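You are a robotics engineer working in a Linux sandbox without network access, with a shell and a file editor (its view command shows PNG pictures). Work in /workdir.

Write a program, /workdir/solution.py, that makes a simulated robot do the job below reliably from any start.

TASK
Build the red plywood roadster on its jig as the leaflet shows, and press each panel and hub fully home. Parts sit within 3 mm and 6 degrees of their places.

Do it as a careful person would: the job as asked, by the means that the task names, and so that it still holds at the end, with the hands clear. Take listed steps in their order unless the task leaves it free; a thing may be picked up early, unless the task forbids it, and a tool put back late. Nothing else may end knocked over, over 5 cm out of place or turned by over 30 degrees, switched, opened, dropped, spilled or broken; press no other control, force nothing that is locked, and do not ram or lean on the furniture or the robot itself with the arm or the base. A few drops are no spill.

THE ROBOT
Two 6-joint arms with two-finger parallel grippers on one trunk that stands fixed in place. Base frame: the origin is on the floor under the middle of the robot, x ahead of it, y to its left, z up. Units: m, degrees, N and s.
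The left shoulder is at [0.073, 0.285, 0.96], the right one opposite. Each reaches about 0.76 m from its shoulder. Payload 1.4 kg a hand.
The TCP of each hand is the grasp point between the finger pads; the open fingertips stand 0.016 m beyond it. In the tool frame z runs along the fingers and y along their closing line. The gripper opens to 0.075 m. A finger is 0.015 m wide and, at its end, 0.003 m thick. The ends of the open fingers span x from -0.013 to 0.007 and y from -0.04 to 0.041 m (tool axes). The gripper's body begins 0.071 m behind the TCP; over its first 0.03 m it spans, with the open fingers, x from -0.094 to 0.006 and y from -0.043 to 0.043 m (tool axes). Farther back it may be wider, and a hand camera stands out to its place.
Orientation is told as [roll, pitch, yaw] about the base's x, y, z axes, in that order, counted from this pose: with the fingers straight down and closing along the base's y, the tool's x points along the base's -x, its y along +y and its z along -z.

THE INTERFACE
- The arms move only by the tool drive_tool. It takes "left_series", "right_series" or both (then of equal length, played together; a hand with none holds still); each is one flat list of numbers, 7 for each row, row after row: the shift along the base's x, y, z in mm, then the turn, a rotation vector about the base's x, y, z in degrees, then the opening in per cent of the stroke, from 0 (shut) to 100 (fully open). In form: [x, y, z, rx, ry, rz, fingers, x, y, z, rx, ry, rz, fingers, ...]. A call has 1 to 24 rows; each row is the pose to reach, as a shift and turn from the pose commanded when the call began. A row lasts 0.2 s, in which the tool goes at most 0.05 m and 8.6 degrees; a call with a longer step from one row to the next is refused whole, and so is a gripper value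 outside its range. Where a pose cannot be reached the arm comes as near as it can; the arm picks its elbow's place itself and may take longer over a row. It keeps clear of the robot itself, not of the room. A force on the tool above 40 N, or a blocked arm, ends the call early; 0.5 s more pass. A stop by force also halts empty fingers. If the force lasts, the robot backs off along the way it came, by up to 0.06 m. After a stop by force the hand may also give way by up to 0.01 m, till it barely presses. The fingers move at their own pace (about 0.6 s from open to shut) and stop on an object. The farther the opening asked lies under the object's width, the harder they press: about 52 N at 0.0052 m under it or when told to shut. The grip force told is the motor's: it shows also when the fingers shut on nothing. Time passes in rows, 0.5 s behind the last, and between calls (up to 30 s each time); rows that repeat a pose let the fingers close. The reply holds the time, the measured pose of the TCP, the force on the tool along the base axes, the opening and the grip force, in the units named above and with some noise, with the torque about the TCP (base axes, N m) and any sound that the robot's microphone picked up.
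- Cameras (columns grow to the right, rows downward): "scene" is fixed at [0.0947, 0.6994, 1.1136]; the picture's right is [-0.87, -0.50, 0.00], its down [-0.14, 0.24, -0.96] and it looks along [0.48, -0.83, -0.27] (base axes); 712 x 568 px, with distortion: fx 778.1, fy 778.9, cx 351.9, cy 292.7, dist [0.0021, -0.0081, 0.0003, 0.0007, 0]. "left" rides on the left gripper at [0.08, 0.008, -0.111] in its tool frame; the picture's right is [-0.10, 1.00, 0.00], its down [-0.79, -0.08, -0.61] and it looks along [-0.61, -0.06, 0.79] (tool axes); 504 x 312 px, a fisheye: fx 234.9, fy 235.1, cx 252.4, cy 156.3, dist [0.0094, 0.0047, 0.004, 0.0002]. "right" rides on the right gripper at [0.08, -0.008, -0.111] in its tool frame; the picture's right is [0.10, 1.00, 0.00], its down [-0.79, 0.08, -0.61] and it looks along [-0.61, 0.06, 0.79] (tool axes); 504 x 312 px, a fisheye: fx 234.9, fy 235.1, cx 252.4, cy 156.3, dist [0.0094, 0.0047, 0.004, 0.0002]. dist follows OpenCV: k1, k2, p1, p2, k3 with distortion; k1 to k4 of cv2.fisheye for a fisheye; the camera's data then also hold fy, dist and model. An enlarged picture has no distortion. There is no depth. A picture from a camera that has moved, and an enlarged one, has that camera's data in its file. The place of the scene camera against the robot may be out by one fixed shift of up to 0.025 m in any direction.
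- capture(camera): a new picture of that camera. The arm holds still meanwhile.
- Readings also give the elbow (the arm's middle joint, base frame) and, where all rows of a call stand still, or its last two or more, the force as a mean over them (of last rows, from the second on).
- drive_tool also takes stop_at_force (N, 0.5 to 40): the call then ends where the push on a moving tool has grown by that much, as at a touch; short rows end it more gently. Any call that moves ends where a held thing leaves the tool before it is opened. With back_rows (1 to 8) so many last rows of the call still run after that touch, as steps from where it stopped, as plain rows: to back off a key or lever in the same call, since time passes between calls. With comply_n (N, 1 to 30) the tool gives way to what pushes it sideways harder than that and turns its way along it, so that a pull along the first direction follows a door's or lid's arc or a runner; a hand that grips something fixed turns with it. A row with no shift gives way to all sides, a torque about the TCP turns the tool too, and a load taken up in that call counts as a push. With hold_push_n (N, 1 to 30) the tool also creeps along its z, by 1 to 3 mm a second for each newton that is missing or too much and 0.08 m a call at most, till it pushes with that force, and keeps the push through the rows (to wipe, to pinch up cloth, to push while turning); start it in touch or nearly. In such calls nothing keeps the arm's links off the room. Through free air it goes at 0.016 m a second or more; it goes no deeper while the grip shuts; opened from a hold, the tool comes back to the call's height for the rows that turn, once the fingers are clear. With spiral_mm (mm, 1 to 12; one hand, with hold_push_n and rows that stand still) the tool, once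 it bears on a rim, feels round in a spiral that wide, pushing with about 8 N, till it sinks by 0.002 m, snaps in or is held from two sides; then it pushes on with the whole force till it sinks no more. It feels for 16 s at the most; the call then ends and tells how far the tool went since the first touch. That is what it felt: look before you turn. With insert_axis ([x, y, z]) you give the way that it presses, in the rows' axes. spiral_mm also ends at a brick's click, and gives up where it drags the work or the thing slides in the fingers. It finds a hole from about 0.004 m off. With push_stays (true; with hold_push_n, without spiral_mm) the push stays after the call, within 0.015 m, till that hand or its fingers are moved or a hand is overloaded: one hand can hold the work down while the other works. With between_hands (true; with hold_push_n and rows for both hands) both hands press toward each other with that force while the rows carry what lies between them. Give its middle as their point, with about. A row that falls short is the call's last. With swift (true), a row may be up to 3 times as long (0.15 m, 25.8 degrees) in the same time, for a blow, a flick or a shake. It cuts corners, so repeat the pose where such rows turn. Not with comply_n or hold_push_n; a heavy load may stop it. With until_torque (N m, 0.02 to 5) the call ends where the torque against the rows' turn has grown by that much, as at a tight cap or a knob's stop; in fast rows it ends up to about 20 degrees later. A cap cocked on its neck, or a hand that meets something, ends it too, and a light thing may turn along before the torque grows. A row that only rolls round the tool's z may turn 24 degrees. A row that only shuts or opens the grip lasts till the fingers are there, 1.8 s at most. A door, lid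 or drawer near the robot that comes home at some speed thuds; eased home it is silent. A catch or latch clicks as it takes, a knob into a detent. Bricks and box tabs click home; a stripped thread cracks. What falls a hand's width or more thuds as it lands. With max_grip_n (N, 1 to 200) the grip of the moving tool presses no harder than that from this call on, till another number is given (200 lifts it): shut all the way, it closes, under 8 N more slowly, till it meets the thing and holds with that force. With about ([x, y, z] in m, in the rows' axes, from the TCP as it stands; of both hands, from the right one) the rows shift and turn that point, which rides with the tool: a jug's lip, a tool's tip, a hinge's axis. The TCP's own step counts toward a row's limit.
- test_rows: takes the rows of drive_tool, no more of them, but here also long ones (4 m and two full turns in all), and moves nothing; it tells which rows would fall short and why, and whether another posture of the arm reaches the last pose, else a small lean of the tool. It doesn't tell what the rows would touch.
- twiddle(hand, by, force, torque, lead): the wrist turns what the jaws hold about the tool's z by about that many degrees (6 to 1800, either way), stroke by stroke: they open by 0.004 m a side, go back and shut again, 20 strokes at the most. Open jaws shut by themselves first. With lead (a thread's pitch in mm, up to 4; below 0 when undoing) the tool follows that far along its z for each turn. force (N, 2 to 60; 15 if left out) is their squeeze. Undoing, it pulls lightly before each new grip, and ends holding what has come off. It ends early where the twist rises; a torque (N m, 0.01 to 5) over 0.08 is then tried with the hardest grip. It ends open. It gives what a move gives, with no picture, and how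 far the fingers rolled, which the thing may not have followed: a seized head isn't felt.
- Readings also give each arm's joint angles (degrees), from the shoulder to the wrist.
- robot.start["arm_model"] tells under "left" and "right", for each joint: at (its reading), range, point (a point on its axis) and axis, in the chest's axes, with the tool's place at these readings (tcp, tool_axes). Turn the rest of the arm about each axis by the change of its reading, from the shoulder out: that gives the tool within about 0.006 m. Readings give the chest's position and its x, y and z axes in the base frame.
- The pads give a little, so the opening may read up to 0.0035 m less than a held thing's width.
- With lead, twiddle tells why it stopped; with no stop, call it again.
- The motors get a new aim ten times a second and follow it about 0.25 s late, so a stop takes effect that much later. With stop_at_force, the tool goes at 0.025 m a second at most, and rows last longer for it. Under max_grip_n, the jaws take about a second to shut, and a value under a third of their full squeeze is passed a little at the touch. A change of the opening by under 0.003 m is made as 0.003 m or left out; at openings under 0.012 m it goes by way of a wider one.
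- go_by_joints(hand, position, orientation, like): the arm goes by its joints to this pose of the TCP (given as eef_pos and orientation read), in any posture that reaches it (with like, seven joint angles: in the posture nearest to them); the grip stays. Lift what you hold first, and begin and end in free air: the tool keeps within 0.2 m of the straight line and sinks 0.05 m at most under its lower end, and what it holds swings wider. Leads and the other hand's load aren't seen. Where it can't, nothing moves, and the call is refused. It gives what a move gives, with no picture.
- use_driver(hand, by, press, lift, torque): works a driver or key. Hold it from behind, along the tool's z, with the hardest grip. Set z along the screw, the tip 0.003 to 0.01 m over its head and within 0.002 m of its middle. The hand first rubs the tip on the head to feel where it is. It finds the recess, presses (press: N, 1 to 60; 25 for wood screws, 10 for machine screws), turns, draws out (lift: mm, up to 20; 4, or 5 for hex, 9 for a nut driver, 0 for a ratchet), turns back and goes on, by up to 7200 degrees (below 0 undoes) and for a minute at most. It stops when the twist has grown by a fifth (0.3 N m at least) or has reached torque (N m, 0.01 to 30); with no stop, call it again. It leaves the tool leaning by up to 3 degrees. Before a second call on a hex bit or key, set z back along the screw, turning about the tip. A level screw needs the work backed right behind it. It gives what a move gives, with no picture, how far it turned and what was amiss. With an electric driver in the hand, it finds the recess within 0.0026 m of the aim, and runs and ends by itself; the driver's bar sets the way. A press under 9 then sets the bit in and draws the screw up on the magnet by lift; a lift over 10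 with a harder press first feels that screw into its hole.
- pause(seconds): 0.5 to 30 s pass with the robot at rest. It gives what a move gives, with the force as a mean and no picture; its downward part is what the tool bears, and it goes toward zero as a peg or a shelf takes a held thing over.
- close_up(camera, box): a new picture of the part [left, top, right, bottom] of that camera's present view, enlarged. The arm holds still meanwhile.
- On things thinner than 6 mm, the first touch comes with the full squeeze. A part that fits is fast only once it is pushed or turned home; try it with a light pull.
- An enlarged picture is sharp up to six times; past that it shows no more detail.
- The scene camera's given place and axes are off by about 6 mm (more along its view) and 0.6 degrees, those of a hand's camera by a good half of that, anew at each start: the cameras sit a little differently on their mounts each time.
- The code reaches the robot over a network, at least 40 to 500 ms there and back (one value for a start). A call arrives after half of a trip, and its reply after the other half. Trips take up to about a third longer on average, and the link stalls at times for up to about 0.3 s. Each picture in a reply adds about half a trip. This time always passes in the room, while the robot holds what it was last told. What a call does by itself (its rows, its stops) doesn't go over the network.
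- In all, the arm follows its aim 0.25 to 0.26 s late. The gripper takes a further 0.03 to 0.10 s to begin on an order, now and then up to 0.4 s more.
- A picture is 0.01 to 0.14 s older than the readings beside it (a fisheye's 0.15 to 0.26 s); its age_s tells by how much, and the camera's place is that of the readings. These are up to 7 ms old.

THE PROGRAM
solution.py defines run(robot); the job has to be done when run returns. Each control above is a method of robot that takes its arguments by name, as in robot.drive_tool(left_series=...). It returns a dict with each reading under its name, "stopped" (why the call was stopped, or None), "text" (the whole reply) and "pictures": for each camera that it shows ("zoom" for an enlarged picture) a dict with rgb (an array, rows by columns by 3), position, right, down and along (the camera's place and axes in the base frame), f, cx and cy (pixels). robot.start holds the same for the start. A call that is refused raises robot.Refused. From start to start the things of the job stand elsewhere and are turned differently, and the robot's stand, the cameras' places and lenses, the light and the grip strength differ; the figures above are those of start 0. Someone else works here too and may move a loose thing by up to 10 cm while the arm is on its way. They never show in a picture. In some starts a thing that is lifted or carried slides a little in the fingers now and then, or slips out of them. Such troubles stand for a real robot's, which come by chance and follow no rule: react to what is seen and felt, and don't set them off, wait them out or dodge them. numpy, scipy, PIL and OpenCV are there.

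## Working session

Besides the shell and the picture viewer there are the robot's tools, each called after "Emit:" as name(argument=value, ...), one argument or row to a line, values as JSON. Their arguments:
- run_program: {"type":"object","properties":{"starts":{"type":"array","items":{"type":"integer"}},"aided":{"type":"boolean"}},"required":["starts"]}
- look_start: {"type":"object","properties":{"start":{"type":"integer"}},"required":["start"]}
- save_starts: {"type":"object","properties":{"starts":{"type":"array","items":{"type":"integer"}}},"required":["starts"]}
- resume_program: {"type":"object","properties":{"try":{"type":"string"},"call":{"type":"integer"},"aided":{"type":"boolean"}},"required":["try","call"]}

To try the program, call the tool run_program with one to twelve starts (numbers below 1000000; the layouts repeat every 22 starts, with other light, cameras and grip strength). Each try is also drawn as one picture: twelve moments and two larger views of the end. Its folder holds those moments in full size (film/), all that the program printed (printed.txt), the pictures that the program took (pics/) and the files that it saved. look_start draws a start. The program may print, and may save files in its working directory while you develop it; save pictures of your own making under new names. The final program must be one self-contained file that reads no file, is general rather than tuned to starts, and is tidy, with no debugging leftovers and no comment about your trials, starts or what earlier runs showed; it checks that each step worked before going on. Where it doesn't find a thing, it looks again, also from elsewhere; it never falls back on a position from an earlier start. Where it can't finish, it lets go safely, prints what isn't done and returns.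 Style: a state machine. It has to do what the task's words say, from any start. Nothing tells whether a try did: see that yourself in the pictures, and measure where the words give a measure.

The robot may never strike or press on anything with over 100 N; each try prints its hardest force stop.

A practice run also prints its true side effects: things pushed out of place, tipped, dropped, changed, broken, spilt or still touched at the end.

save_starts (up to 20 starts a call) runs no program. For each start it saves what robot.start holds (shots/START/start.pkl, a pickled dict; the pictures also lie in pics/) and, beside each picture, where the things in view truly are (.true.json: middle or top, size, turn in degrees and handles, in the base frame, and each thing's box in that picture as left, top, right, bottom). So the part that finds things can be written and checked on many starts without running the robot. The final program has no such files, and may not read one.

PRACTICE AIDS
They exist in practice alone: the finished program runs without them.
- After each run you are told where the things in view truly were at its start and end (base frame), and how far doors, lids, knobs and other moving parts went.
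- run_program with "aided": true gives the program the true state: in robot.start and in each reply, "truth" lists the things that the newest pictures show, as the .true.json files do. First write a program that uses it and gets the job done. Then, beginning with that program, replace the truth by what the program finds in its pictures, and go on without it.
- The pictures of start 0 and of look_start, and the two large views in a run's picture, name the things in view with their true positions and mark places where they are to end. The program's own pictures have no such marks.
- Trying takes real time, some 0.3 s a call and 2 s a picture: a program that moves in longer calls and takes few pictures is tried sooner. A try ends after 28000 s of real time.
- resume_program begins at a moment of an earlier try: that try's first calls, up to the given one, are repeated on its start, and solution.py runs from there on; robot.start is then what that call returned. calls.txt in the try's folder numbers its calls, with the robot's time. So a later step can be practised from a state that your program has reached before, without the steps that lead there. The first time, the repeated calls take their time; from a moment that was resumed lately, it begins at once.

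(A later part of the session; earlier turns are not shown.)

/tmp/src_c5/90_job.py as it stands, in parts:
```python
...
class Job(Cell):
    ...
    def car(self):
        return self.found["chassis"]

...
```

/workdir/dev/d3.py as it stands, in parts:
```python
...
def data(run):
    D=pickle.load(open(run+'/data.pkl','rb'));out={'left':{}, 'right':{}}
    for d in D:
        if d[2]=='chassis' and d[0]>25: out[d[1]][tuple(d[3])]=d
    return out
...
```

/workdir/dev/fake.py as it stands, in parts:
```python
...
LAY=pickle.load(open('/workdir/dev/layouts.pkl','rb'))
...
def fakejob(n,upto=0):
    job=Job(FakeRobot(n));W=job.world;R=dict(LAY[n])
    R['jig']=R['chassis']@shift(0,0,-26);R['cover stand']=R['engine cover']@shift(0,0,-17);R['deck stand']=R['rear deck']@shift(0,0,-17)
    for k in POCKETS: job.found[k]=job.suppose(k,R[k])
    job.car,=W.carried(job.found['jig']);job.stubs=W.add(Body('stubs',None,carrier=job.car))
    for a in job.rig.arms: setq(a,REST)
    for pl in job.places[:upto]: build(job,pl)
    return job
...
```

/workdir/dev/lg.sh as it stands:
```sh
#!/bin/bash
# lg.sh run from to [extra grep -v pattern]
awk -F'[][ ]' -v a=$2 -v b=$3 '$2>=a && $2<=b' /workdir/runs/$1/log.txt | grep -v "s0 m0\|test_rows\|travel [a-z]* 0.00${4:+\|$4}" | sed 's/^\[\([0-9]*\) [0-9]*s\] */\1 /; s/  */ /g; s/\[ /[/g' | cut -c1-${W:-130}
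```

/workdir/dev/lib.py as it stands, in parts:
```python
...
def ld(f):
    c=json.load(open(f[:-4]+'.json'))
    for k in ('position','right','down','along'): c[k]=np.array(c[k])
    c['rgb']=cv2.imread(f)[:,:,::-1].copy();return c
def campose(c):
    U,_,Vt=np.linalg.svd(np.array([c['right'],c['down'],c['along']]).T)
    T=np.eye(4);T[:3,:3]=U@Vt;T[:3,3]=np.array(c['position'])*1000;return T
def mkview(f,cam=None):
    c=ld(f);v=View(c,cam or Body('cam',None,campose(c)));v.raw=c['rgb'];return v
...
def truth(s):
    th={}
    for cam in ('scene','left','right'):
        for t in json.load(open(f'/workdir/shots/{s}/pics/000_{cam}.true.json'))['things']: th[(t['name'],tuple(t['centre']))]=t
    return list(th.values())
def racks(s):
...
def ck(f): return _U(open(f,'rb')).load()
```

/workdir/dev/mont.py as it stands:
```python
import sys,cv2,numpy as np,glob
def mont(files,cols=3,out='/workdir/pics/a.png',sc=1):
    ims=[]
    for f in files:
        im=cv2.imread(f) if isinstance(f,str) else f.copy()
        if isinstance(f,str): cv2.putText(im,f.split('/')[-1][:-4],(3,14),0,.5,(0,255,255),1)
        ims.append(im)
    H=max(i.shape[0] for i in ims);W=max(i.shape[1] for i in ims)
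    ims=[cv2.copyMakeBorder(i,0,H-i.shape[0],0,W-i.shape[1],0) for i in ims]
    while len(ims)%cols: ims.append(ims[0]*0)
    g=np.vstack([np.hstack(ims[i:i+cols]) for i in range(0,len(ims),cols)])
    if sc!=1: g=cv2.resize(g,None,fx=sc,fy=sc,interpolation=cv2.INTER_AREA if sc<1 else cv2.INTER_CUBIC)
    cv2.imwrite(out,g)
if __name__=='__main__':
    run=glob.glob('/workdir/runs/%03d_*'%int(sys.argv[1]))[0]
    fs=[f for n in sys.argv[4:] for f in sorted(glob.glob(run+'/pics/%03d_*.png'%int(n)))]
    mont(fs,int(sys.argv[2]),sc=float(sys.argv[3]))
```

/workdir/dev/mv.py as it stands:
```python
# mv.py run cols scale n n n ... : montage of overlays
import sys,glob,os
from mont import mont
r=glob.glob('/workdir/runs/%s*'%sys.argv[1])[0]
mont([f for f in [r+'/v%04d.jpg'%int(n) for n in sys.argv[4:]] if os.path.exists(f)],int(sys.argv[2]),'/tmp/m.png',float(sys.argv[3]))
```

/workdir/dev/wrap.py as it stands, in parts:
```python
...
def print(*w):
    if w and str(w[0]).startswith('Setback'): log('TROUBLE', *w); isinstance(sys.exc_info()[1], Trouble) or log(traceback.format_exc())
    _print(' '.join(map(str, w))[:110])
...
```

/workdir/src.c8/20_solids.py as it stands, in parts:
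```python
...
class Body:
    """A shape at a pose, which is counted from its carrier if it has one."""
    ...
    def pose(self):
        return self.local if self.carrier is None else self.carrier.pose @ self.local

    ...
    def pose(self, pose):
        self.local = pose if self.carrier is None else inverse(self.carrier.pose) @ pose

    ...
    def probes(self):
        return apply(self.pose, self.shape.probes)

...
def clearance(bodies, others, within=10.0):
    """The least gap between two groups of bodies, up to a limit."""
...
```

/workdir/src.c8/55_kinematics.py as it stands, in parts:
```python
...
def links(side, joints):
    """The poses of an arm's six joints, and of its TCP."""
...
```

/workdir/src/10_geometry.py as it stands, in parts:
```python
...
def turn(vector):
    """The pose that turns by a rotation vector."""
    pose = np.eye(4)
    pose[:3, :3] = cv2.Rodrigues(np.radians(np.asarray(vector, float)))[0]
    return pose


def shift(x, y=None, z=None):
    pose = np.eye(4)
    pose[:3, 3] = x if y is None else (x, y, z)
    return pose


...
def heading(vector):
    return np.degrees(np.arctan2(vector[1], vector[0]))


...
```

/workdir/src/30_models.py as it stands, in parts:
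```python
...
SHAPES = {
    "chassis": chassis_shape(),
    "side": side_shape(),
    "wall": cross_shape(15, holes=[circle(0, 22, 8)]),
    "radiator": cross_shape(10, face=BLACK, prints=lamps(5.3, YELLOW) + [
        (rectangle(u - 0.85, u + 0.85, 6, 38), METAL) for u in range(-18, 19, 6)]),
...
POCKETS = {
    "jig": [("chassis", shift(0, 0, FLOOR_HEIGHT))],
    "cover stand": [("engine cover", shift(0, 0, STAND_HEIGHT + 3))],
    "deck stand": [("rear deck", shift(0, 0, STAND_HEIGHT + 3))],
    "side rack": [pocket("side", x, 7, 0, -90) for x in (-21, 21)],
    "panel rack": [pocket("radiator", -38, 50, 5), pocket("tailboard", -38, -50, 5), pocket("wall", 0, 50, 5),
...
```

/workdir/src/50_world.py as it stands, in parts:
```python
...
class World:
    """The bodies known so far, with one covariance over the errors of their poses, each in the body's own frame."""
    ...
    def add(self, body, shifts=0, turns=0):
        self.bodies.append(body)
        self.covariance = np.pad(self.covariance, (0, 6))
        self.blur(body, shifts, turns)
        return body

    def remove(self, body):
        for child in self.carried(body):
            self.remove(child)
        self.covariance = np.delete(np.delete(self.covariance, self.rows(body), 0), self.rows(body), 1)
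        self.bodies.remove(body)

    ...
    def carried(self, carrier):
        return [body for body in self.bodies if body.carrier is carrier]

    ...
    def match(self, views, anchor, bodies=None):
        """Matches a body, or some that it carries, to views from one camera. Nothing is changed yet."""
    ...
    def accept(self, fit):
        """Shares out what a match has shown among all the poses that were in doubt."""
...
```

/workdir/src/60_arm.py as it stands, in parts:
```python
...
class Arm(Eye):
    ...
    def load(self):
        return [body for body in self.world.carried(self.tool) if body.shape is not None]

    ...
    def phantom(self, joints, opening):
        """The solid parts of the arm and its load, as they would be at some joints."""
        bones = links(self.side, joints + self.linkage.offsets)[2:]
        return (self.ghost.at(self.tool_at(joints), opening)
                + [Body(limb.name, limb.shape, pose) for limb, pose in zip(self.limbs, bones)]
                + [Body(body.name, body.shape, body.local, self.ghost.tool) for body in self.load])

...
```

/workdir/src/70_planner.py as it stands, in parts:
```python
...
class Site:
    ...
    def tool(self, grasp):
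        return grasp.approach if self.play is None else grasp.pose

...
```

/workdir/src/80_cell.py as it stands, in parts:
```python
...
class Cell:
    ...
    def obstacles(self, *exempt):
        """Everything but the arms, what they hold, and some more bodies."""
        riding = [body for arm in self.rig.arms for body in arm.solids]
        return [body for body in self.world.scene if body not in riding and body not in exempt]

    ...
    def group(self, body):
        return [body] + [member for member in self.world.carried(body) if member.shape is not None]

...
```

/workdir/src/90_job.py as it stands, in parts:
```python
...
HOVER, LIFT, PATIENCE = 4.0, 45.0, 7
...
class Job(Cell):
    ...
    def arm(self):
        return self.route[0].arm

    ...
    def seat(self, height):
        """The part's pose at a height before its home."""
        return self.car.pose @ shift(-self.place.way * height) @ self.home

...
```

```bash
cd /workdir; W=150 dev/lg.sh 037_start34 732 1083 "see" | head -90
```

```text
732 == final windscreen True True [-0. 0. -0.1 0. 0.1 0. ]
732 STATE choose windscreen t=916
732 == rear left wheel 5.10 ['left', 'left']
732 STATE pick rear left wheel t=916
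741 servo l [0.2 -1.2 0.2 0.2 0.1 -0.2] -> [0.2 -1.2 0.2 0.2 0.1 -0.2] n 0
749 servo l [0.8 -1.7 -1.6 -0.3 -0.2 -0.1] -> [-0.1 -0.1 0.1 -0.2 0.4 -0.2] n 5
750 == width 4.80 6 [-0.2 0.05 -0.17 0.18 -0.3 0.17]
752 STATE carry rear left wheel t=955
754 held off plan by [0.94 -0.11 -0.21 -0.06 -1.41 -0.13]
754 ['left', 'left'] 3.72
754 STATE offer rear left wheel t=955
768 servo l [-0.5 -4.5 -11.7 -0.1 -0.1 -0.2] -> [-3.7 -1.2 -11.6 -0.1 0.9 -0.2] n 5
775 servo l [-3.5 -2.4 -11.7 -0.3 1. -0.4] -> [-8.6 -0.2 -11.7 0.3 1.8 -0.3] n 5
782 servo l [-7.4 1. -11.7 -0. 1.6 -0.3] -> [-8.1 1.1 -11.5 0.7 2.1 -0.3] n 5
782 STATE insert rear left wheel t=996
785 gate 15.30 [3.5 18.3 11.9 -10.9 2.9 -0.3] [2.92 -0.64 0.24]
793 servo l [-2.7 2.8 -11.8 1.2 0.6 -0.2] -> [-5.2 3.6 -11.6 0.6 1.2 0.1] n 5
800 servo l [-4.6 2.9 -11.7 0.6 1.1 0.2] -> [-5.9 3.3 -11.8 1.1 1.4 -0. ] n 5
807 servo l [-6.2 2.9 -12.6 1.3 1.3 -0. ] -> [-7.7 2.5 -11.9 0.5 1.7 -0.2] n 5
810 gate 15.30 [2.1 18.3 12.1 -11. 3.7 -0.2] [0.4 0.08 -0.07]
818 servo l [-6.6 3. -11.7 0.8 1.2 0.1] -> [-7.4 3.5 -11.1 0.6 1.8 0. ] n 5
825 servo l [-7.3 3. -11.7 0.6 1.8 -0. ] -> [-8.1 2.3 -11.5 0.9 2.1 -0.1] n 5
832 servo l [-7.6 3. -11.7 0.9 2.2 -0.1] -> [-8.8 3.4 -11.5 0.8 2. 0.1] n 5
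835 gate 15.30 [5.1 18.1 11.9 -10.2 2.6 -0.1] [2.46 -0.42 -0.04]
843 servo l [-4.4 2.9 -11.8 1.2 1. -0.2] -> [-5.4 2.9 -11.3 0.9 1.7 0. ] n 5
850 servo l [-4.8 2.8 -11.7 0.7 1.7 -0. ] -> [-6.1 3.2 -11.7 0.3 1.5 0.2] n 5
857 servo l [-5.6 3.2 -11.7 0.2 1.5 0.3] -> [-7.1 2.2 -11.4 0.8 1.7 -0.2] n 5
860 gate 15.30 [1.7 18.2 11.9 -10.7 3.4 0.1] [-4.25 1.73 -0.15]
868 servo l [-1.8 2.9 -11.8 0.9 0.4 0.2] -> [-4.1 3.2 -11.4 0.5 1. 0.1] n 5
875 servo l [-3.7 3.1 -11.7 0.4 1.1 -0. ] -> [-5.2 2.7 -11.1 0.7 1.3 -0. ] n 5
882 servo l [-5. 3. -11.8 0.7 1.3 0. ] -> [-6.6 4. -11.8 0.9 1.5 0.1] n 5
885 gate 15.30 [3.3 18.2 11.9 -10.7 3.4 0. ] [4.68 -1.92 0.55]
893 servo l [-2.9 2.9 -11.8 0.8 0.8 0.1] -> [-7.9 3.9 -11.5 1.1 2. 0.1] n 5
900 servo l [-8.2 2.9 -11.8 1.2 2. 0. ] -> [-10. 3.4 -11.7 0.8 1.8 -0.1] n 5
907 servo l [-9.1 3.1 -11.7 0.8 1.7 -0.1] -> [-9.3 3.4 -11.4 0.8 2.4 -0.1] n 5
910 gate 15.30 [5.8 18.1 11.9 -10.2 2.3 -0.2] [-1.39 1.22 0.2 ]
918 servo l [-4.8 3.1 -11.7 0.5 1.1 -0.1] -> [-6.4 3.6 -11.5 1. 1.5 0.1] n 5
925 servo l [-6.1 2.8 -11.7 1. 1.3 -0. ] -> [-7.4 2.9 -11.3 0.9 1.7 -0. ] n 5
932 servo l [-6.8 2.8 -11.7 0.9 1.7 -0. ] -> [-7.8 3.8 -11.3 0.6 1.8 -0. ] n 5
935 gate 15.30 [4.5 18.1 12. -10.1 3. 0.2] [1.27 0.09 0.26]
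943 servo l [-4.1 3. -11.7 0.7 1.1 0.4] -> [-6. 3.2 -11.4 0.6 1.5 -0.1] n 5
950 servo l [-5.2 3. -11.7 0.6 1.4 -0.2] -> [-6.5 2.1 -11.5 0.8 1.7 -0.1] n 5
957 servo l [-5.9 3. -11.8 0.8 1.6 -0. ] -> [-7.2 4.1 -11.5 0.7 1.5 0.1] n 5
960 gate 15.30 [0.8 18. 11.6 -10.1 3.9 0.1] [-3.7 1.73 0.03]
968 servo l [-0.1 2.9 -11.6 0.8 0.3 0.5] -> [-8.7 3.3 -11.4 0.9 2.2 -0.1] n 5
975 servo l [-8.3 3.1 -11.7 0.8 2.2 -0.2] -> [-8.9 4.2 -11.4 0.7 2. -0. ] n 5
982 servo l [-9. 3.1 -11.6 0.7 1.9 -0.2] -> [-10.1 2.4 -11.3 0.8 2.4 -0.1] n 5
983 TROUBLE Setback in insert: the rear left wheel does not go in
983 STATE recover rear left wheel t=1296
985 STATE carry rear left wheel t=1302
987 held off plan by [-0.85 0.09 -1.14 0.1 0.14 0.16]
987 ['left', 'left'] 3.64
987 STATE offer rear left wheel t=1302
1000 servo l [-10.2 -6.1 -11.2 -1.6 2.4 -0.4] -> [5.2 0.5 5.7 -0.1 -0.9 0.1] n 5
1007 servo l [6.7 1.4 6.2 -0.1 -1. 0.2] -> [6.3 1.1 4.8 0. -1. 0.3] n 5
1014 servo l [6.9 1.5 4.6 0.1 -1. 0.4] -> [4.6 -4.2 6.4 -0.3 -0.9 -0. ] n 5
1014 STATE insert rear left wheel t=1337
1017 gate 15.30 [2.6 15.7 -3.1 3.5 -3.6 0.3] [3.96 -1.54 0.32]
1025 servo l [2.6 2.2 6.1 -0.3 -0.6 0. ] -> [1.5 -0.6 1.8 -0.4 -0.4 -0.1] n 5
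1032 servo l [1.2 -0.1 1.4 -0.5 -1.3 -0.2] -> [0.5 0.3 0.4 0.3 -0. -0. ] n 5
1039 servo l [0.2 0.3 -1.1 0.6 1.4 0.1] -> [2.6 -3.8 4.5 -0.4 -0.6 -0. ] n 5
1042 gate 15.30 [1.2 14.6 -2. 2.6 -2.1 0. ] [1.95 -0.53 0.34]
1050 servo l [4.8 0.3 4.1 0.1 -0.9 -0. ] -> [0.8 -0.2 0.7 -0.1 -0. 0.1] n 5
1057 servo l [1.5 0.7 0.6 -0.2 -0.1 0.2] -> [1.9 -1.3 1.2 -0.2 -0.4 0. ] n 5
1064 servo l [2.2 -2.6 1.1 -0.3 -0.5 -0.2] -> [2.9 -0.6 0.5 -0.4 -0.4 0. ] n 5
1067 gate 15.30 [1.5 13.9 0.7 -1.1 -0.5 -0.1] [0.39 1.04 0.24]
1068 swept -1.00 0.50 [-0.7 10.2 0.3 -1.1 -0.3 -0.2] [1.05 1.44 0.45]
1071 gate 15.30 [1. 0.4 -0.4 -3.9 -0.6 -0.5] [5.4 -1.94 1.1 ]
1074 gate end [1.1 0.3 -0.4 -3.5 -1. -0.2] [5.76 0.42 2.95]
1074 STATE let_go rear left wheel t=1409
1080 STATE check rear left wheel t=1418
1083 == final rear left wheel True False [-0.2 0.6 -0.9 -0. -3.6 0. ]
1083 STATE choose rear left wheel t=1418
1083 == rear right wheel 4.00 ['right', 'right']
1083 STATE pick rear right wheel t=1418
```

```bash
cd /workdir/dev; cat > a2.py <<'E'
from lib import *
D=pickle.load(open('/workdir/runs/037_start34/data.pkl','rb'))
for d in D:
    if isinstance(d[2],str) and d[2]=='send' and (755<=d[0]<=783 or 988<=d[0]<=1014):
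        n,name,_,q0,aims,q1,f=d
        k=np.abs(aims-q0).max(1).argmax()
        print(n,len(aims),'q0',q0.round(1),'aim-q0',(aims[k]-q0).round(1),'dq',(q1-q0).round(1),f.round(0))
n,j=ck('/workdir/runs/037_start34/ck0782.pkl')
print(j.arm.lags,j.arm.thresholds)
E
python3 a2.py
```

```text
757 21 q0 [ 45.3  57.8  52.6  40.   65.8 -38.7] aim-q0 [-20.3   2.9 -10.6  15.   34.1  58.9] dq [-19.9   1.5  -9.2  14.   32.8  57.9] [-2.  1.  0.]
761 12 q0 [25.4 59.3 43.4 54.  98.6 19.2] aim-q0 [  1.    3.9   9.6 -12.4   0.    1.5] dq [ 0.5  1.4  7.5 -9.5  0.1  0.5] [-4.  3.  2.]
764 7 q0 [25.9 60.7 50.9 44.5 98.7 19.7] aim-q0 [ 0.8  3.   2.  -3.   0.  -0. ] dq [ 0.   0.  -0.1 -0.1  0.  -0.1] [ 3. -2.  4.]
765 7 q0 [25.9 60.7 50.8 44.4 98.7 19.6] aim-q0 [ 0.8  3.2  2.  -3.   0.   1.2] dq [ 0.1  0.   0.1 -0.2  0.1  0.1] [ 6. -4.  5.]
766 4 q0 [26.  60.7 50.9 44.2 98.8 19.7] aim-q0 [ 0.8  3.4  1.3 -2.7  0.   1.4] dq [ 0.1 -0.1  0.2 -0.3  0.4  0. ] [0. 1. 4.]
767 4 q0 [26.1 60.6 51.1 43.9 99.2 19.7] aim-q0 [ 0.8  4.   1.5 -3.  -2.1  1.7] dq [ 0.1  0.   0.  -0.4  0.1  0.1] [ 3. -1.  4.]
768 4 q0 [26.2 60.6 51.1 43.5 99.3 19.8] aim-q0 [ 0.8  4.4  2.  -3.  -2.6  1.4] dq [ 0.   0.   0.2 -0.2  0.   0. ] [ 3. -1.  4.]
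771 4 q0 [26.2 60.6 51.3 43.3 99.3 19.8] aim-q0 [ 0.9  5.1 -0.  -2.5 -3.1  1.6] dq [ 0.   0.1 -0.1 -0.2  0.   0.1] [-5.  3.  1.]
772 4 q0 [26.2 60.7 51.2 43.1 99.3 19.9] aim-q0 [ 0.9  5.  -0.  -2.1 -3.2  1.5] dq [ 0.1  0.5 -0.9  0.   0.   0.2] [-3.  1.  3.]
773 4 q0 [26.3 61.2 50.3 43.1 99.3 20.1] aim-q0 [-0.1  4.2  3.  -2.7 -3.4 -1.3] dq [ 0.  -0.4  0.7 -0.7 -0.2 -0.8] [ 2. -2.  4.]
774 4 q0 [26.3 60.8 51.  42.4 99.1 19.3] aim-q0 [-0.1  4.4  2.9 -0.3 -3.1  2.1] dq [-0.1 -0.2  0.6 -0.5  0.   0.3] [ 2. -1.  3.]
775 4 q0 [26.2 60.6 51.6 41.9 99.1 19.6] aim-q0 [ 1.   4.9 -0.   2.4 -3.   2. ] dq [-0.1  0.4 -0.8  0.7  0.   0.2] [ 5. -2.  3.]
778 4 q0 [26.1 61.  50.8 42.6 99.1 19.8] aim-q0 [-0.1  4.3  3.5 -2.3 -3.2  1.6] dq [-0.1 -0.3  0.6 -0.6  0.   0. ] [ 2. -1.  4.]
779 4 q0 [26.  60.7 51.4 42.  99.1 19.8] aim-q0 [-0.1  4.3  3.6 -0.3 -3.4 -0. ] dq [ 0.1 -0.4  0.7 -0.6  0.   0. ] [-6.  3. -0.]
780 4 q0 [26.1 60.3 52.1 41.4 99.1 19.8] aim-q0 [-0.6  4.9 -0.   2.6 -3.3 -0. ] dq [-0.1  0.4 -0.7  0.5 -0.4  0. ] [ 1. -1.  2.]
781 4 q0 [26.  60.7 51.4 41.9 98.7 19.8] aim-q0 [-0.1  4.3  3.6 -0.3 -2.8 -0. ] dq [-0.2 -0.2  0.5 -0.4  0.   0. ] [ 1. -1.  4.]
782 4 q0 [25.8 60.5 51.9 41.5 98.7 19.8] aim-q0 [ 1.2  4.6  3.   2.2 -2.7  1.7] dq [ 0.1 -0.6  1.1 -0.9  0.   0. ] [-6.  3.  1.]
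783 8 q0 [25.9 59.9 53.  40.6 98.7 19.8] aim-q0 [ -4.4  -0.3  -0.    2.5 -14.6   1.1] dq [ -4.3  -0.1   0.    1.  -12.6   0.2] [ 3. -1.  0.]
989 10 q0 [20.3 56.8 49.6 50.  85.7 18.4] aim-q0 [ 5.5  5.6 -8.3  5.5 14.3  1.6] dq [ 5.   4.1 -7.6  4.7 12.7  0.5] [ 4. -1. -1.]
993 11 q0 [25.3 60.9 42.  54.7 98.4 18.9] aim-q0 [  1.    3.8  11.2 -13.5   1.9   1.6] dq [  0.6   0.7   8.  -11.8   2.2   0.2] [-8.  4.  1.]
996 8 q0 [ 25.9  61.6  50.   42.9 100.6  19.1] aim-q0 [-0.1  3.6  2.5  1.7 -3.5  1.7] dq [-0.1  0.2 -0.5  0.4 -0.2  0. ] [-3.  2.  4.]
997 8 q0 [ 25.8  61.8  49.5  43.3 100.4  19.1] aim-q0 [ 0.6  3.3  3.2 -0.1 -3.5  1.6] dq [ 0.1 -0.1  0.3 -0.2 -0.1  0.1] [-0.  0.  6.]
998 8 q0 [ 25.9  61.7  49.8  43.1 100.3  19.2] aim-q0 [-0.1  3.5  2.9  1.7 -3.6  1.6] dq [ 0.   1.   1.1  0.3 -1.   0.3] [ 1. -1. -0.]
999 4 q0 [25.9 62.7 50.9 43.4 99.3 19.5] aim-q0 [ 1.  -3.9  0.4 -1.8 -4.   1.8] dq [ 0.  -0.8 -0.1 -0.1 -2.   0.4] [ 3. -2.  1.]
1000 4 q0 [25.9 61.9 50.8 43.3 97.3 19.9] aim-q0 [ 1.1  4.5  0.4  2.8  2.  -1. ] dq [0.3 0.4 0.8 0.  0.8 0. ] [ 2. -2.  0.]
1003 4 q0 [26.2 62.3 51.6 43.3 98.1 19.9] aim-q0 [-1.5  0.1 -1.6  2.8  1.2 -1.1] dq [-0.4 -0.1  0.   0.5 -0.1  0. ] [-2.  3. -1.]
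1004 4 q0 [25.8 62.2 51.6 43.8 98.  19.9] aim-q0 [ 1.   0.1 -2.2 -2.   1.6 -1.2] dq [ 0.4  0.   0.  -1.1  0.  -0.1] [-0. -0.  1.]
1005 4 q0 [26.2 62.2 51.6 42.7 98.  19.8] aim-q0 [-1.4  0.1 -2.7  3.5  1.7 -1.1] dq [-0.6  0.  -1.3  1.5  0.4  0. ] [2. 0. 1.]
1006 4 q0 [25.6 62.2 50.3 44.2 98.4 19.8] aim-q0 [ 1.   0.1  3.1 -2.4 -0.1 -0. ] dq [ 0.2  0.   1.7 -1.3  0.2  0. ] [-0.  0.  1.]
1007 4 q0 [25.8 62.2 52.  42.9 98.6 19.8] aim-q0 [ 0.9  0.1 -2.8  2.6 -2.4 -1.1] dq [ 0.4  0.  -0.4  0.6 -0.7  0. ] [ 1. -0. -0.]
1010 4 q0 [26.2 62.2 51.6 43.5 97.9 19.8] aim-q0 [-1.3  0.1 -2.8 -1.4  1.9 -1.3] dq [-0.7 -0.1 -1.4 -0.1  0.2 -0.3] [-0.  2.  1.]
1011 4 q0 [25.5 62.1 50.2 43.4 98.1 19.5] aim-q0 [1.  4.4 0.4 2.3 1.8 1.8] dq [0.3 1.  0.  0.3 0.6 0.2] [-2.  1. -0.]
1012 4 q0 [25.8 63.1 50.2 43.7 98.7 19.7] aim-q0 [ 0.8 -3.9  0.4 -1.1 -2.2  1.5] dq [ 0.  -1.5  1.  -0.8 -0.8  0.1] [-1.  1. -0.]
1013 4 q0 [25.8 61.6 51.2 42.9 97.9 19.8] aim-q0 [ 0.9  4.1  0.4 -0.8  1.7 -1.2] dq [-0.2  0.6  0.9 -0.6  0.1 -0.4] [ 6. -3.  2.]
1014 4 q0 [25.6 62.2 52.1 42.3 98.  19.4] aim-q0 [ 1.2  0.1 -3.1  3.3  1.8  1.8] dq [ 0.2  0.  -0.1  0.8  0.2  0.2] [ 2. -1. -0.]
[[0.35 2.   1.24 1.03 1.27 0.9 ]
 [0.47 2.52 1.32 1.62 1.23 0.98]] [[1.   3.52 2.1  2.13 1.33 1.66]
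 [0.54 3.01 1.28 1.81 2.27 0.8 ]]
```

```bash
cd /workdir/dev; cat > a3.py <<'E'
from lib import *
n,j=ck('/workdir/runs/037_start34/ck0782.pkl')
arm=j.arm
print(arm.tool.pose.round(2), j.car.pose[:3,3])
for b in arm.phantom(arm.joints,arm.width):
    print(b.name,b.probes[:,2].min().round(1),[(o.name,round(clearance([b],[o],60),1)) for o in j.obstacles() if clearance([b],[o],60)<40])
print(links(arm.side,arm.joints)[:,:3,3])
for k,b in j.found.items(): print(k,b.pose[:3,3],heading(b.pose[:,0]))
E
python3 a3.py; ls /workdir/runs/037_start34/film | head -20; grep -n "side effect\|pushed\|moved" /workdir/runs/037_start34/printed.txt; python3 mv.py 037_start34 3 0.8 758 759 760 762 763 769
```

```text
[[ -0.9    0.02   0.44 574.23]
 [  0.01   1.    -0.03  66.81]
 [ -0.44  -0.02  -0.9  815.34]
 [  0.     0.     0.     1.  ]] [508.09   2.98 766.34]
finger 798.6 [('jig', np.float64(34.9)), ('chassis', np.float64(18.5)), ('side rack', np.float64(31.0)), ('side', np.float64(28.9)), ('tailboard', np.float64(24.1)), ('wall', np.float64(22.4)), ('rear deck', np.float64(36.8))]
thumb 798.7 [('jig', np.float64(33.1)), ('chassis', np.float64(16.8)), ('side rack', np.float64(31.0)), ('side', np.float64(22.3)), ('tailboard', np.float64(20.2)), ('wall', np.float64(16.2)), ('rear deck', np.float64(26.9))]
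palm 865.5 []
mount 869.3 []
forearm 995.6 []
wrist 932.2 []
wheel 757.8 [('table', np.float64(17.8)), ('jig', np.float64(28.6)), ('chassis', np.float64(1.8)), ('side rack', np.float64(-0.1)), ('side', np.float64(25.2)), ('tailboard', np.float64(18.5)), ('wall', np.float64(18.5)), ('rear deck', np.float64(33.8))]
[[  60.    300.    960.  ]
 [  77.99  291.26  960.  ]
 [ 283.45  191.5  1092.4 ]
 [ 507.47   82.72 1052.33]
 [ 537.18   68.3   986.11]
 [ 537.18   68.3   986.11]
 [ 575.29   61.38  818.5 ]]
jig [508.68   2.77 740.06] 0.6593444005270525
wheel rack [ 441.64 -198.76  740.17] 2.6896853439535415
side rack [572.38 194.55 739.87] 0.3648307645557178
cover stand [ 607.08 -154.25  740.09] -6.872992200756126
panel rack [402.17 309.67 740.24] 3.475979187717648
deck stand [ 609.74 -324.31  739.62] 4.135164561736871
00_0s.png
01_47s.png
02_110s.png
03_171s.png
04_270s.png
05_412s.png
06_626s.png
07_775s.png
08_956s.png
09_1177s.png
10_1531s.png
11_1818s.png
```

View /tmp/m.png

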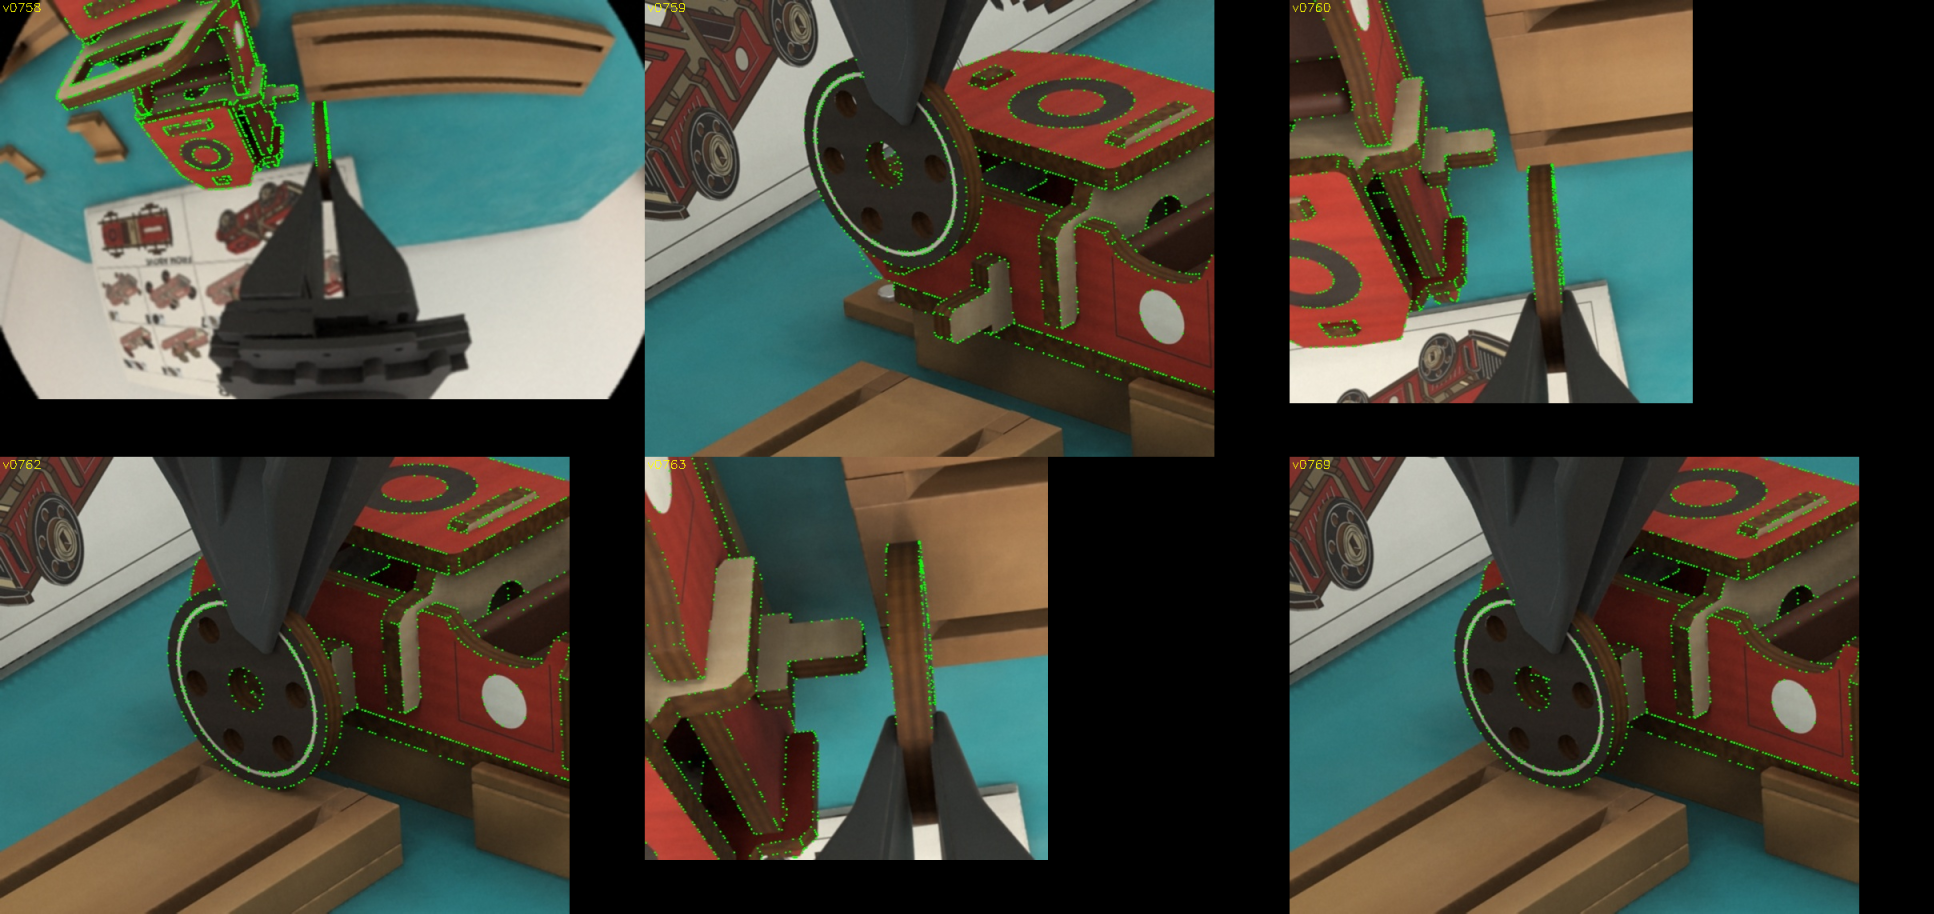

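```bash
cd /workdir/dev; cat fake.py; sed -n '/^def rack\|^def side_rack\|rack/,+0p' ../src/30_models.py; cat ../src/30_models.py | sed -n 60,141p
```

```text
from lib import *
LAY=pickle.load(open('/workdir/dev/layouts.pkl','rb'))
class FakeRobot:
    def __init__(s,n): s.start=pickle.load(open(f'/workdir/shots/{n}/start.pkl','rb'))
def fakejob(n,upto=0):
    job=Job(FakeRobot(n));W=job.world;R=dict(LAY[n])
    R['jig']=R['chassis']@shift(0,0,-26);R['cover stand']=R['engine cover']@shift(0,0,-17);R['deck stand']=R['rear deck']@shift(0,0,-17)
    for k in POCKETS: job.found[k]=job.suppose(k,R[k])
    job.car,=W.carried(job.found['jig']);job.stubs=W.add(Body('stubs',None,carrier=job.car))
    for a in job.rig.arms: setq(a,REST)
    for pl in job.places[:upto]: build(job,pl)
    return job
def setq(a,q):
    a.joints=a.aim=q;a.in_step=True;a.linkage.read(q,forward(a.side,q))
    for limb,pose in zip(a.limbs,links(a.side,q)[2:]): limb.local=pose
def build(job,pl,p=None):
    p=p or [p for h in job.found.values() for p in job.world.carried(h) if p.name==pl.kind][0];p.carrier=job.stubs if pl.level else job.car;p.local=pl.poses[0];job.built[pl]=p;return p
def tilt(T): return np.degrees(np.arccos(-T[2,2]))
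    "side rack": Shape(block(-35, 35, -130, 130, 0, 18, BEECH)),
    "panel rack": Shape(block(-52, 52, -105, 105, 0, 17.7, BEECH)),
    "wheel rack": Shape(block(-56, 56, -110, 110, 0, 15.7, BEECH)),
    "side rack": [pocket("side", x, 7, 0, -90) for x in (-21, 21)],
    "panel rack": [pocket("radiator", -38, 50, 5), pocket("tailboard", -38, -50, 5), pocket("wall", 0, 50, 5),
    "wheel rack": [pocket("wheel", x, y, 28, 90) for x in (0, 42) for y in (-45, 45)]
    return Shape(Slab(outline, holes, prints, face=face, pose=ACROSS))


def lamps(radius, colour):
    return [(circle(u, 30, radius, 16), colour) for u in (-TRACK, TRACK)]


def windscreen_shape():
    outline = mirrored(FEET + [(39, 39), (33.2, 74.5), (31, 79), (26.7, 82), (0, 84)])
    return Shape(Slab(outline, [mirrored([(28, 52), (25, 74), (0, 76)])], pose=ACROSS))


def wheel_shape():
    ring = [(circle(0, 0, 24.65, 48), WHITE), (circle(0, 0, 23.5, 48), BLACK)]
    return Shape(Slab(circle(0, 0, 28, 48), [circle(0, 0, 6.2)], ring, face=BLACK, pose=ALONG))


SHAPES = {
    "chassis": chassis_shape(),
    "side": side_shape(),
    "wall": cross_shape(15, holes=[circle(0, 22, 8)]),
    "radiator": cross_shape(10, face=BLACK, prints=lamps(5.3, YELLOW) + [
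        (rectangle(u - 0.85, u + 0.85, 6, 38), METAL) for u in range(-18, 19, 6)]),
    "tailboard": cross_shape(6, face=RED, prints=lamps(4, ORANGE) + [(rectangle(-16, 16, 14, 26), WHITE)]),
    "windscreen": windscreen_shape(),
    "engine cover": Shape(Slab(lengthwise([(22.3, -44.5), (24.3, -42.5), (28, -10.5), (28, 42.5), (26, 44.5)]),
                               [mortise(-33.5, 10), mortise(33.5, 15)], [(rectangle(-27.5, 27.5, -5, 5), WHITE)],
                               face=RED)),
    "rear deck": Shape(Slab(lengthwise([(26, -40), (28, -38), (28, 16), (18, 38), (0, 40)]),
                            [mortise(-30, 15), mortise(27, 6)],
                            [(circle(-2, 0, 17, 32), BLACK), (circle(-2, 0, 9), RED)], face=RED)),
    "wheel": wheel_shape(),
    "hub": Shape(Slab(circle(0, 0, 13, 32), [rectangle(-3.2, 3.2, -5.2, 5.2)], pose=ALONG)),
    "side rack": Shape(block(-35, 35, -130, 130, 0, 18, BEECH)),
    "panel rack": Shape(block(-52, 52, -105, 105, 0, 17.7, BEECH)),
    "wheel rack": Shape(block(-56, 56, -110, 110, 0, 15.7, BEECH)),
    "cover stand": Shape(block(-32, 32, -19, 19, 0, STAND_HEIGHT, BEECH)),
    "deck stand": Shape(block(-32, 32, -19, 19, 0, STAND_HEIGHT, BEECH)),
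    "jig": jig_shape(),
    "table": Shape(block(150, 1100, -800, 800, TABLE_HEIGHT - 30, TABLE_HEIGHT, TABLE)),
}


def pocket(kind, x, y, z, yaw=0):
    return kind, shift(x, y, POCKET_HEIGHT + z) @ turn(yaw * Z)


POCKETS = {
    "jig": [("chassis", shift(0, 0, FLOOR_HEIGHT))],
    "cover stand": [("engine cover", shift(0, 0, STAND_HEIGHT + 3))],
    "deck stand": [("rear deck", shift(0, 0, STAND_HEIGHT + 3))],
    "side rack": [pocket("side", x, 7, 0, -90) for x in (-21, 21)],
    "panel rack": [pocket("radiator", -38, 50, 5), pocket("tailboard", -38, -50, 5), pocket("wall", 0, 50, 5),
                   pocket("wall", 0, -50, 5), pocket("windscreen", 39, 0, 5)],
    "wheel rack": [pocket("wheel", x, y, 28, 90) for x in (0, 42) for y in (-45, 45)]
                  + [pocket("hub", -42, y, 13, 90) for y in (-90, -30, 30, 90)],
}
LYING, STANDING = ((0.5, 0.5, 0.05), (0.1, 0.1, 0.5)), (0.4, 0.8)
CAR_PLAY = ((0.6, 0.6, 0.05), (0.1, 0.1, 1.2))


def finger_shape(sign):
    levels = [(-4, 5.5, 0, 1.7, 16), (-7, 7, 0, 1.75, 14.5), (-28, 8.1, 0, 6.4, -13.9), (-37, 8.3, 0.8, 10.5, -24),
              (-57, 8.6, 1.7, 15.4, -36), (-94, 9, 3, 22.7, -54), (-94, 9, 3, 22.7, -62)]
    back = [(-11, -9, 1.9, 2.3, 10), (-48, -37, 3.5, 9, -24), (-90, -80, 4, 16, -45)]
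    pieces = []
    for rectangles, sharp in ((levels, True), (back, False)):
        rectangles = [(x0, x1, sign * y0, sign * y1, z) for x0, x1, y0, y1, z in rectangles]
        pieces += [Taper(first, second, HAND, sharp) for first, second in zip(rectangles, rectangles[1:])]
    return Shape(*pieces)


SHAPES.update({
    "finger": finger_shape(1),
    "thumb": finger_shape(-1),
    "palm": Shape(block(-94, 9, -44, 44, -101, -61, HAND), block(-74, -14, -30, 30, -200, -101, HAND)),
    "forearm": Shape(block(-40, 275, -42, 42, 15, 100, HAND)),
    "wrist": Shape(block(-35, 110, -45, 45, -40, 75, HAND)),
    "mount": Shape(block(-14, 80, -8, 8, -126, -114, HAND),
                   Slab(rectangle(-11.5, 11.5, -11.5, 11.5), thickness=23, face=HAND, rim=HAND, sharp=False,
                        pose=shift(87, 0, -120) @ turn(-37.6 * Y))),
})
```

```bash
cd /workdir/dev; cat > a4.py <<'E'
from fake import *
print(sorted(LAY))
for n in sorted(LAY):
    j=fakejob(n)
    out=[]
    for pl in j.places:
        if pl.level:
            j.place=pl; j.home=pl.poses[0]
            for k,h in j.found.items():
                if k=='jig': continue
                bs=[Body(pl.kind,SHAPES[pl.kind],j.seat(hh)) for hh in np.linspace(0,pl.entry+HOVER+1,5)]
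                g=clearance(bs,j.group(h)[:1],30)
                if g<12: out.append((pl.name,k,round(g,1)))
    print(n,j.car.pose[:2,3].round(0),out)
E
python3 a4.py
```

```text
[0, 1, 2, 3, 4, 5, 6, 7, 8, 9, 10, 11, 12, 13, 14, 15, 16, 17, 18, 19]
0 [508. -51.] []
1 [508. 100.] []
2 [558. 100.] []
3 [ 458. -101.] []
4 [509.  98.] []
5 [508. -99.] [('rear left wheel', 'side rack', np.float64(3.6)), ('front right wheel', 'wheel rack', np.float64(3.4)), ('rear left hub', 'side rack', np.float64(4.0)), ('front right hub', 'wheel rack', np.float64(5.4))]
6 [558.  -1.] []
7 [558.   0.] []
8 [ 508. -100.] [('rear left wheel', 'side rack', np.float64(-5.5)), ('front right wheel', 'wheel rack', np.float64(3.4)), ('rear left hub', 'side rack', np.float64(3.0)), ('front right hub', 'wheel rack', np.float64(5.8))]
9 [509.  99.] [('rear right wheel', 'cover stand', np.float64(2.5)), ('rear right hub', 'cover stand', np.float64(10.8))]
10 [507.  -0.] [('front left wheel', 'panel rack', np.float64(8.7)), ('front left hub', 'panel rack', np.float64(10.3))]
11 [458. -50.] [('rear right wheel', 'cover stand', np.float64(6.0)), ('rear right hub', 'cover stand', np.float64(10.9))]
12 [508.   1.] [('rear left wheel', 'side rack', np.float64(-8.6)), ('rear left hub', 'side rack', np.float64(3.0))]
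13 [508. 100.] []
14 [508.  48.] [('front right wheel', 'wheel rack', np.float64(1.1)), ('front right hub', 'wheel rack', np.float64(5.5))]
15 [508. 100.] [('front left wheel', 'panel rack', np.float64(-8.3)), ('front left hub', 'panel rack', np.float64(3.3))]
16 [508. -99.] []
17 [458.  48.] []
18 [558.  -1.] [('rear left wheel', 'side rack', np.float64(-8.0)), ('rear left hub', 'side rack', np.float64(3.0))]
19 [ 558. -101.] []
```

Emit:
save_starts(
  starts=[20,21,34,56],
)

```text
shots/20: start.pkl, pics/000_scene.true.json, pics/000_right.true.json, pics/000_left.true.json
shots/21: start.pkl, pics/000_scene.true.json, pics/000_right.true.json, pics/000_left.true.json
shots/34: start.pkl, pics/000_scene.true.json, pics/000_right.true.json, pics/000_left.true.json
shots/56: start.pkl, pics/000_scene.true.json, pics/000_right.true.json, pics/000_left.true.json
```

```bash
cd /workdir/dev; grep -l "layouts.pkl" *.py; cat > a5.py <<'E'
from lib import *
LAY=pickle.load(open('/workdir/dev/layouts.pkl','rb'))
for n in (12,34,56,20,21):
    print(n)
    th=truth(n)
    print([(t['name'],np.round(np.array(t['centre'])*1000).astype(int).tolist()[:2],round(t['yaw'])) for t in th if any(k in t['name'] for k in ('rack','chassis','stand','jig','deck','engine'))])
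print({k:(v[:2,3].round(),round(heading(v[:,0]))) for k,v in LAY[12].items()})
E
python3 a5.py; cat $(grep -l "layouts.pkl" *.py | grep -v fake | head -1) | head -30
```

```text
fake.py
s3.py
12
[('striped engine cover', [604, -158], -98), ('red rear deck', [604, -327], -87)]
34
[('striped engine cover', [604, -158], -98), ('red rear deck', [604, -327], -87)]
56
[('striped engine cover', [604, -158], -98), ('red rear deck', [604, -327], -87)]
20
[('striped engine cover', [628, -121], -77), ('red rear deck', [620, -285], -125)]
21
[('striped engine cover', [547, -215], -75), ('red rear deck', [556, -346], -110)]
{'side rack': (array([575., 190.]), -1), 'panel rack': (array([406., 308.]), 3), 'wheel rack': (array([ 439., -201.]), 2), 'engine cover': (array([ 604., -158.]), -8), 'rear deck': (array([ 604., -327.]), 3), 'chassis': (array([508.,   1.]), 0)}
from lib import *
LAY=pickle.load(open('/workdir/dev/layouts.pkl','rb'))
for n in (12,34,56,20,21):
    print(n)
    th=truth(n)
    print([(t['name'],np.round(np.array(t['centre'])*1000).astype(int).tolist()[:2],round(t['yaw'])) for t in th if any(k in t['name'] for k in ('rack','chassis','stand','jig','deck','engine'))])
print({k:(v[:2,3].round(),round(heading(v[:,0]))) for k,v in LAY[12].items()})
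```

```bash
cd /workdir/dev; cat s3.py; cat sim.py; python3 - <<'E'
from lib import *
print(sorted(set(t['name'] for t in truth(20))))
E
```

```text
from s2 import *
out={}
for s in range(20):
    R=racks(s);W=World();B=[]
    for k in POCKETS:
        b=W.add(Body(k,SHAPES[k],R[k]),.5,.1);B.append(b)
        for kk,l in POCKETS[k]: W.add(Body(kk,SHAPES[kk],l,b))
    f=f'/workdir/shots/{s}/pics/000_scene.png'
    v=mkview(f,W.add(Body('cam',None,campose(ld(f))),14,.7));qs=[]
    for b in (B[1],B[0],B[2]):
        fit=W.match([v],b,[b]+W.carried(b));qs.append(round(float(fit.quality),2))
        if fit.quality>.45: W.accept(fit)
    mid=(R['panel rack'][1,3]+R['wheel rack'][1,3])/2;res=[]
    for dy in (0,-25,25):
      for x in (480,520):
        b=W.add(Body('c',SHAPES['chassis'],shift(x,mid+dy,766)),(15,15,.5),(.1,.1,3));fit=W.match([v],b);W.remove(b)
        res.append((fit.quality,v.camera.pose@fit.seen))
      if max(r[0] for r in res)>.6: break
    q,p=max(res,key=lambda r:r[0]);R['chassis']=shift(p[0,3],p[1,3],766)@turn(heading(p[:,0])*Z);out[s]=R
    print(s,qs,round(q,2),' | '.join('%s %d %d %d'%(k.split()[0][:5],*T[:2,3].round(),round(heading(T[:,0]))) for k,T in R.items()),flush=True)
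pickle.dump(out,open('layouts.pkl','wb'))
# kinematic dry run of the whole job (no physics, no vision)
from fake import *
import lib, traceback
G=lib.__dict__
V=int(os.environ.get('V',0))
def rep(*w):
    s=' '.join(map(str,w))
    if V or (w[0]=='  travel' and (w[2]>4 or w[3]<1.5)) or (w[0]=='==' and (w[2]>9 or len(w[3])>2)): print('   ',JOB.place.name if JOB.place else '',JOB.state,'|',s[:110])
G['note']=rep;Arm.synchronise=lambda s:None
def glide(s,path): setq(s,np.array(path[-1]))
def send(s,aims,**k): setq(s,np.array(aims[-1]))
def grip(s,o):
    s.opening=o;s.width=o if o>0 else JOB._w-.6;s.hand.spread(s.width)
Arm.glide=glide;Arm.send=send;Arm.grip=grip;Arm.nudge=lambda s,st:setq(s,s.joints+st);Arm.relax=lambda s:None
Arm.bearing=lambda s,poses,force,body=None,tolerance=None:list(s.path(poses,body))
def can(s,a): s.rig.snapped|=JOB.state=='press';return True
Arm.can_aim=can;Arm.view=Eye.view=lambda s,p=None:None
def rec(s,*a,**k): f=Fit(1,100);f.good=True;return f
Cell.recognise=rec
_take=Job.take
def take(s,hold,*a,**k): s._w=hold.grasp.width;_take(s,hold,*a,**k)
Job.take=take
for n in map(int,sys.argv[1:]):
    JOB=job=fakejob(n);job.state='choose';t=time.time();print('layout',n,job.car.pose[:2,3].round(),flush=True)
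    try: job.run()
    except Exception: print(job.place.name,job.state,traceback.format_exc().splitlines()[-3:])
    print('    %.0fs'%(time.time()-t),flush=True)
['big windscreen', 'black radiator', 'black road wheel', 'pale cross wall', 'pale hub', 'red body side', 'red rear deck', 'red tailboard', 'striped engine cover']
```

```bash
cd /workdir/dev; cat > a6.py <<'E'
from fake import *
for s in (20,21):
    R=racks(s);W=World();B=[]
    for k in ('side rack','panel rack','wheel rack'):
        b=W.add(Body(k,SHAPES[k],R[k]),.5,.1);B.append(b)
        for kk,l in POCKETS[k]: W.add(Body(kk,SHAPES[kk],l,b))
    f=f'/workdir/shots/{s}/pics/000_scene.png'
    v=mkview(f,W.add(Body('cam',None,campose(ld(f))),14,.7));qs=[]
    for b in (B[1],B[0],B[2]):
        fit=W.match([v],b,[b]+W.carried(b));qs.append(round(float(fit.quality),2))
        if fit.quality>.45: W.accept(fit)
    res=[]
    for y in (-100,-50,0,50,100):
      for x in (458,508,558):
        b=W.add(Body('c',SHAPES['chassis'],shift(x,y,766)),(8,8,.5),(.1,.1,2));fit=W.match([v],b);W.remove(b)
        res.append((fit.quality*min(fit.support,40)/40,v.camera.pose@fit.seen))
    q,p=max(res,key=lambda r:r[0]);R['chassis']=shift(p[0,3],p[1,3],766)@turn(heading(p[:,0])*Z);LAY[s]=R
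    print(s,qs,round(q,2),' | '.join('%s %d %d %d'%(k.split()[0][:5],*T[:2,3].round(),round(heading(T[:,0]))) for k,T in R.items()),flush=True)
pickle.dump(LAY,open('layouts.pkl','wb'))
E
python3 a6.py; python3 a4.py | tail -2
```

```text
20 [0.74, 0.23, 0.79] 0.72 side 613 244 -18 | panel 458 215 2 | wheel 447 -286 3 | engin 628 -121 13 | rear 620 -285 -35 | chass 508 0 0
21 [0.74, 0.65, 0.81] 0.68 side 644 272 6 | panel 426 248 -13 | wheel 416 -290 -3 | engin 547 -215 15 | rear 556 -346 -20 | chass 508 1 0
20 [508.   0.] []
21 [508.   1.] []
```

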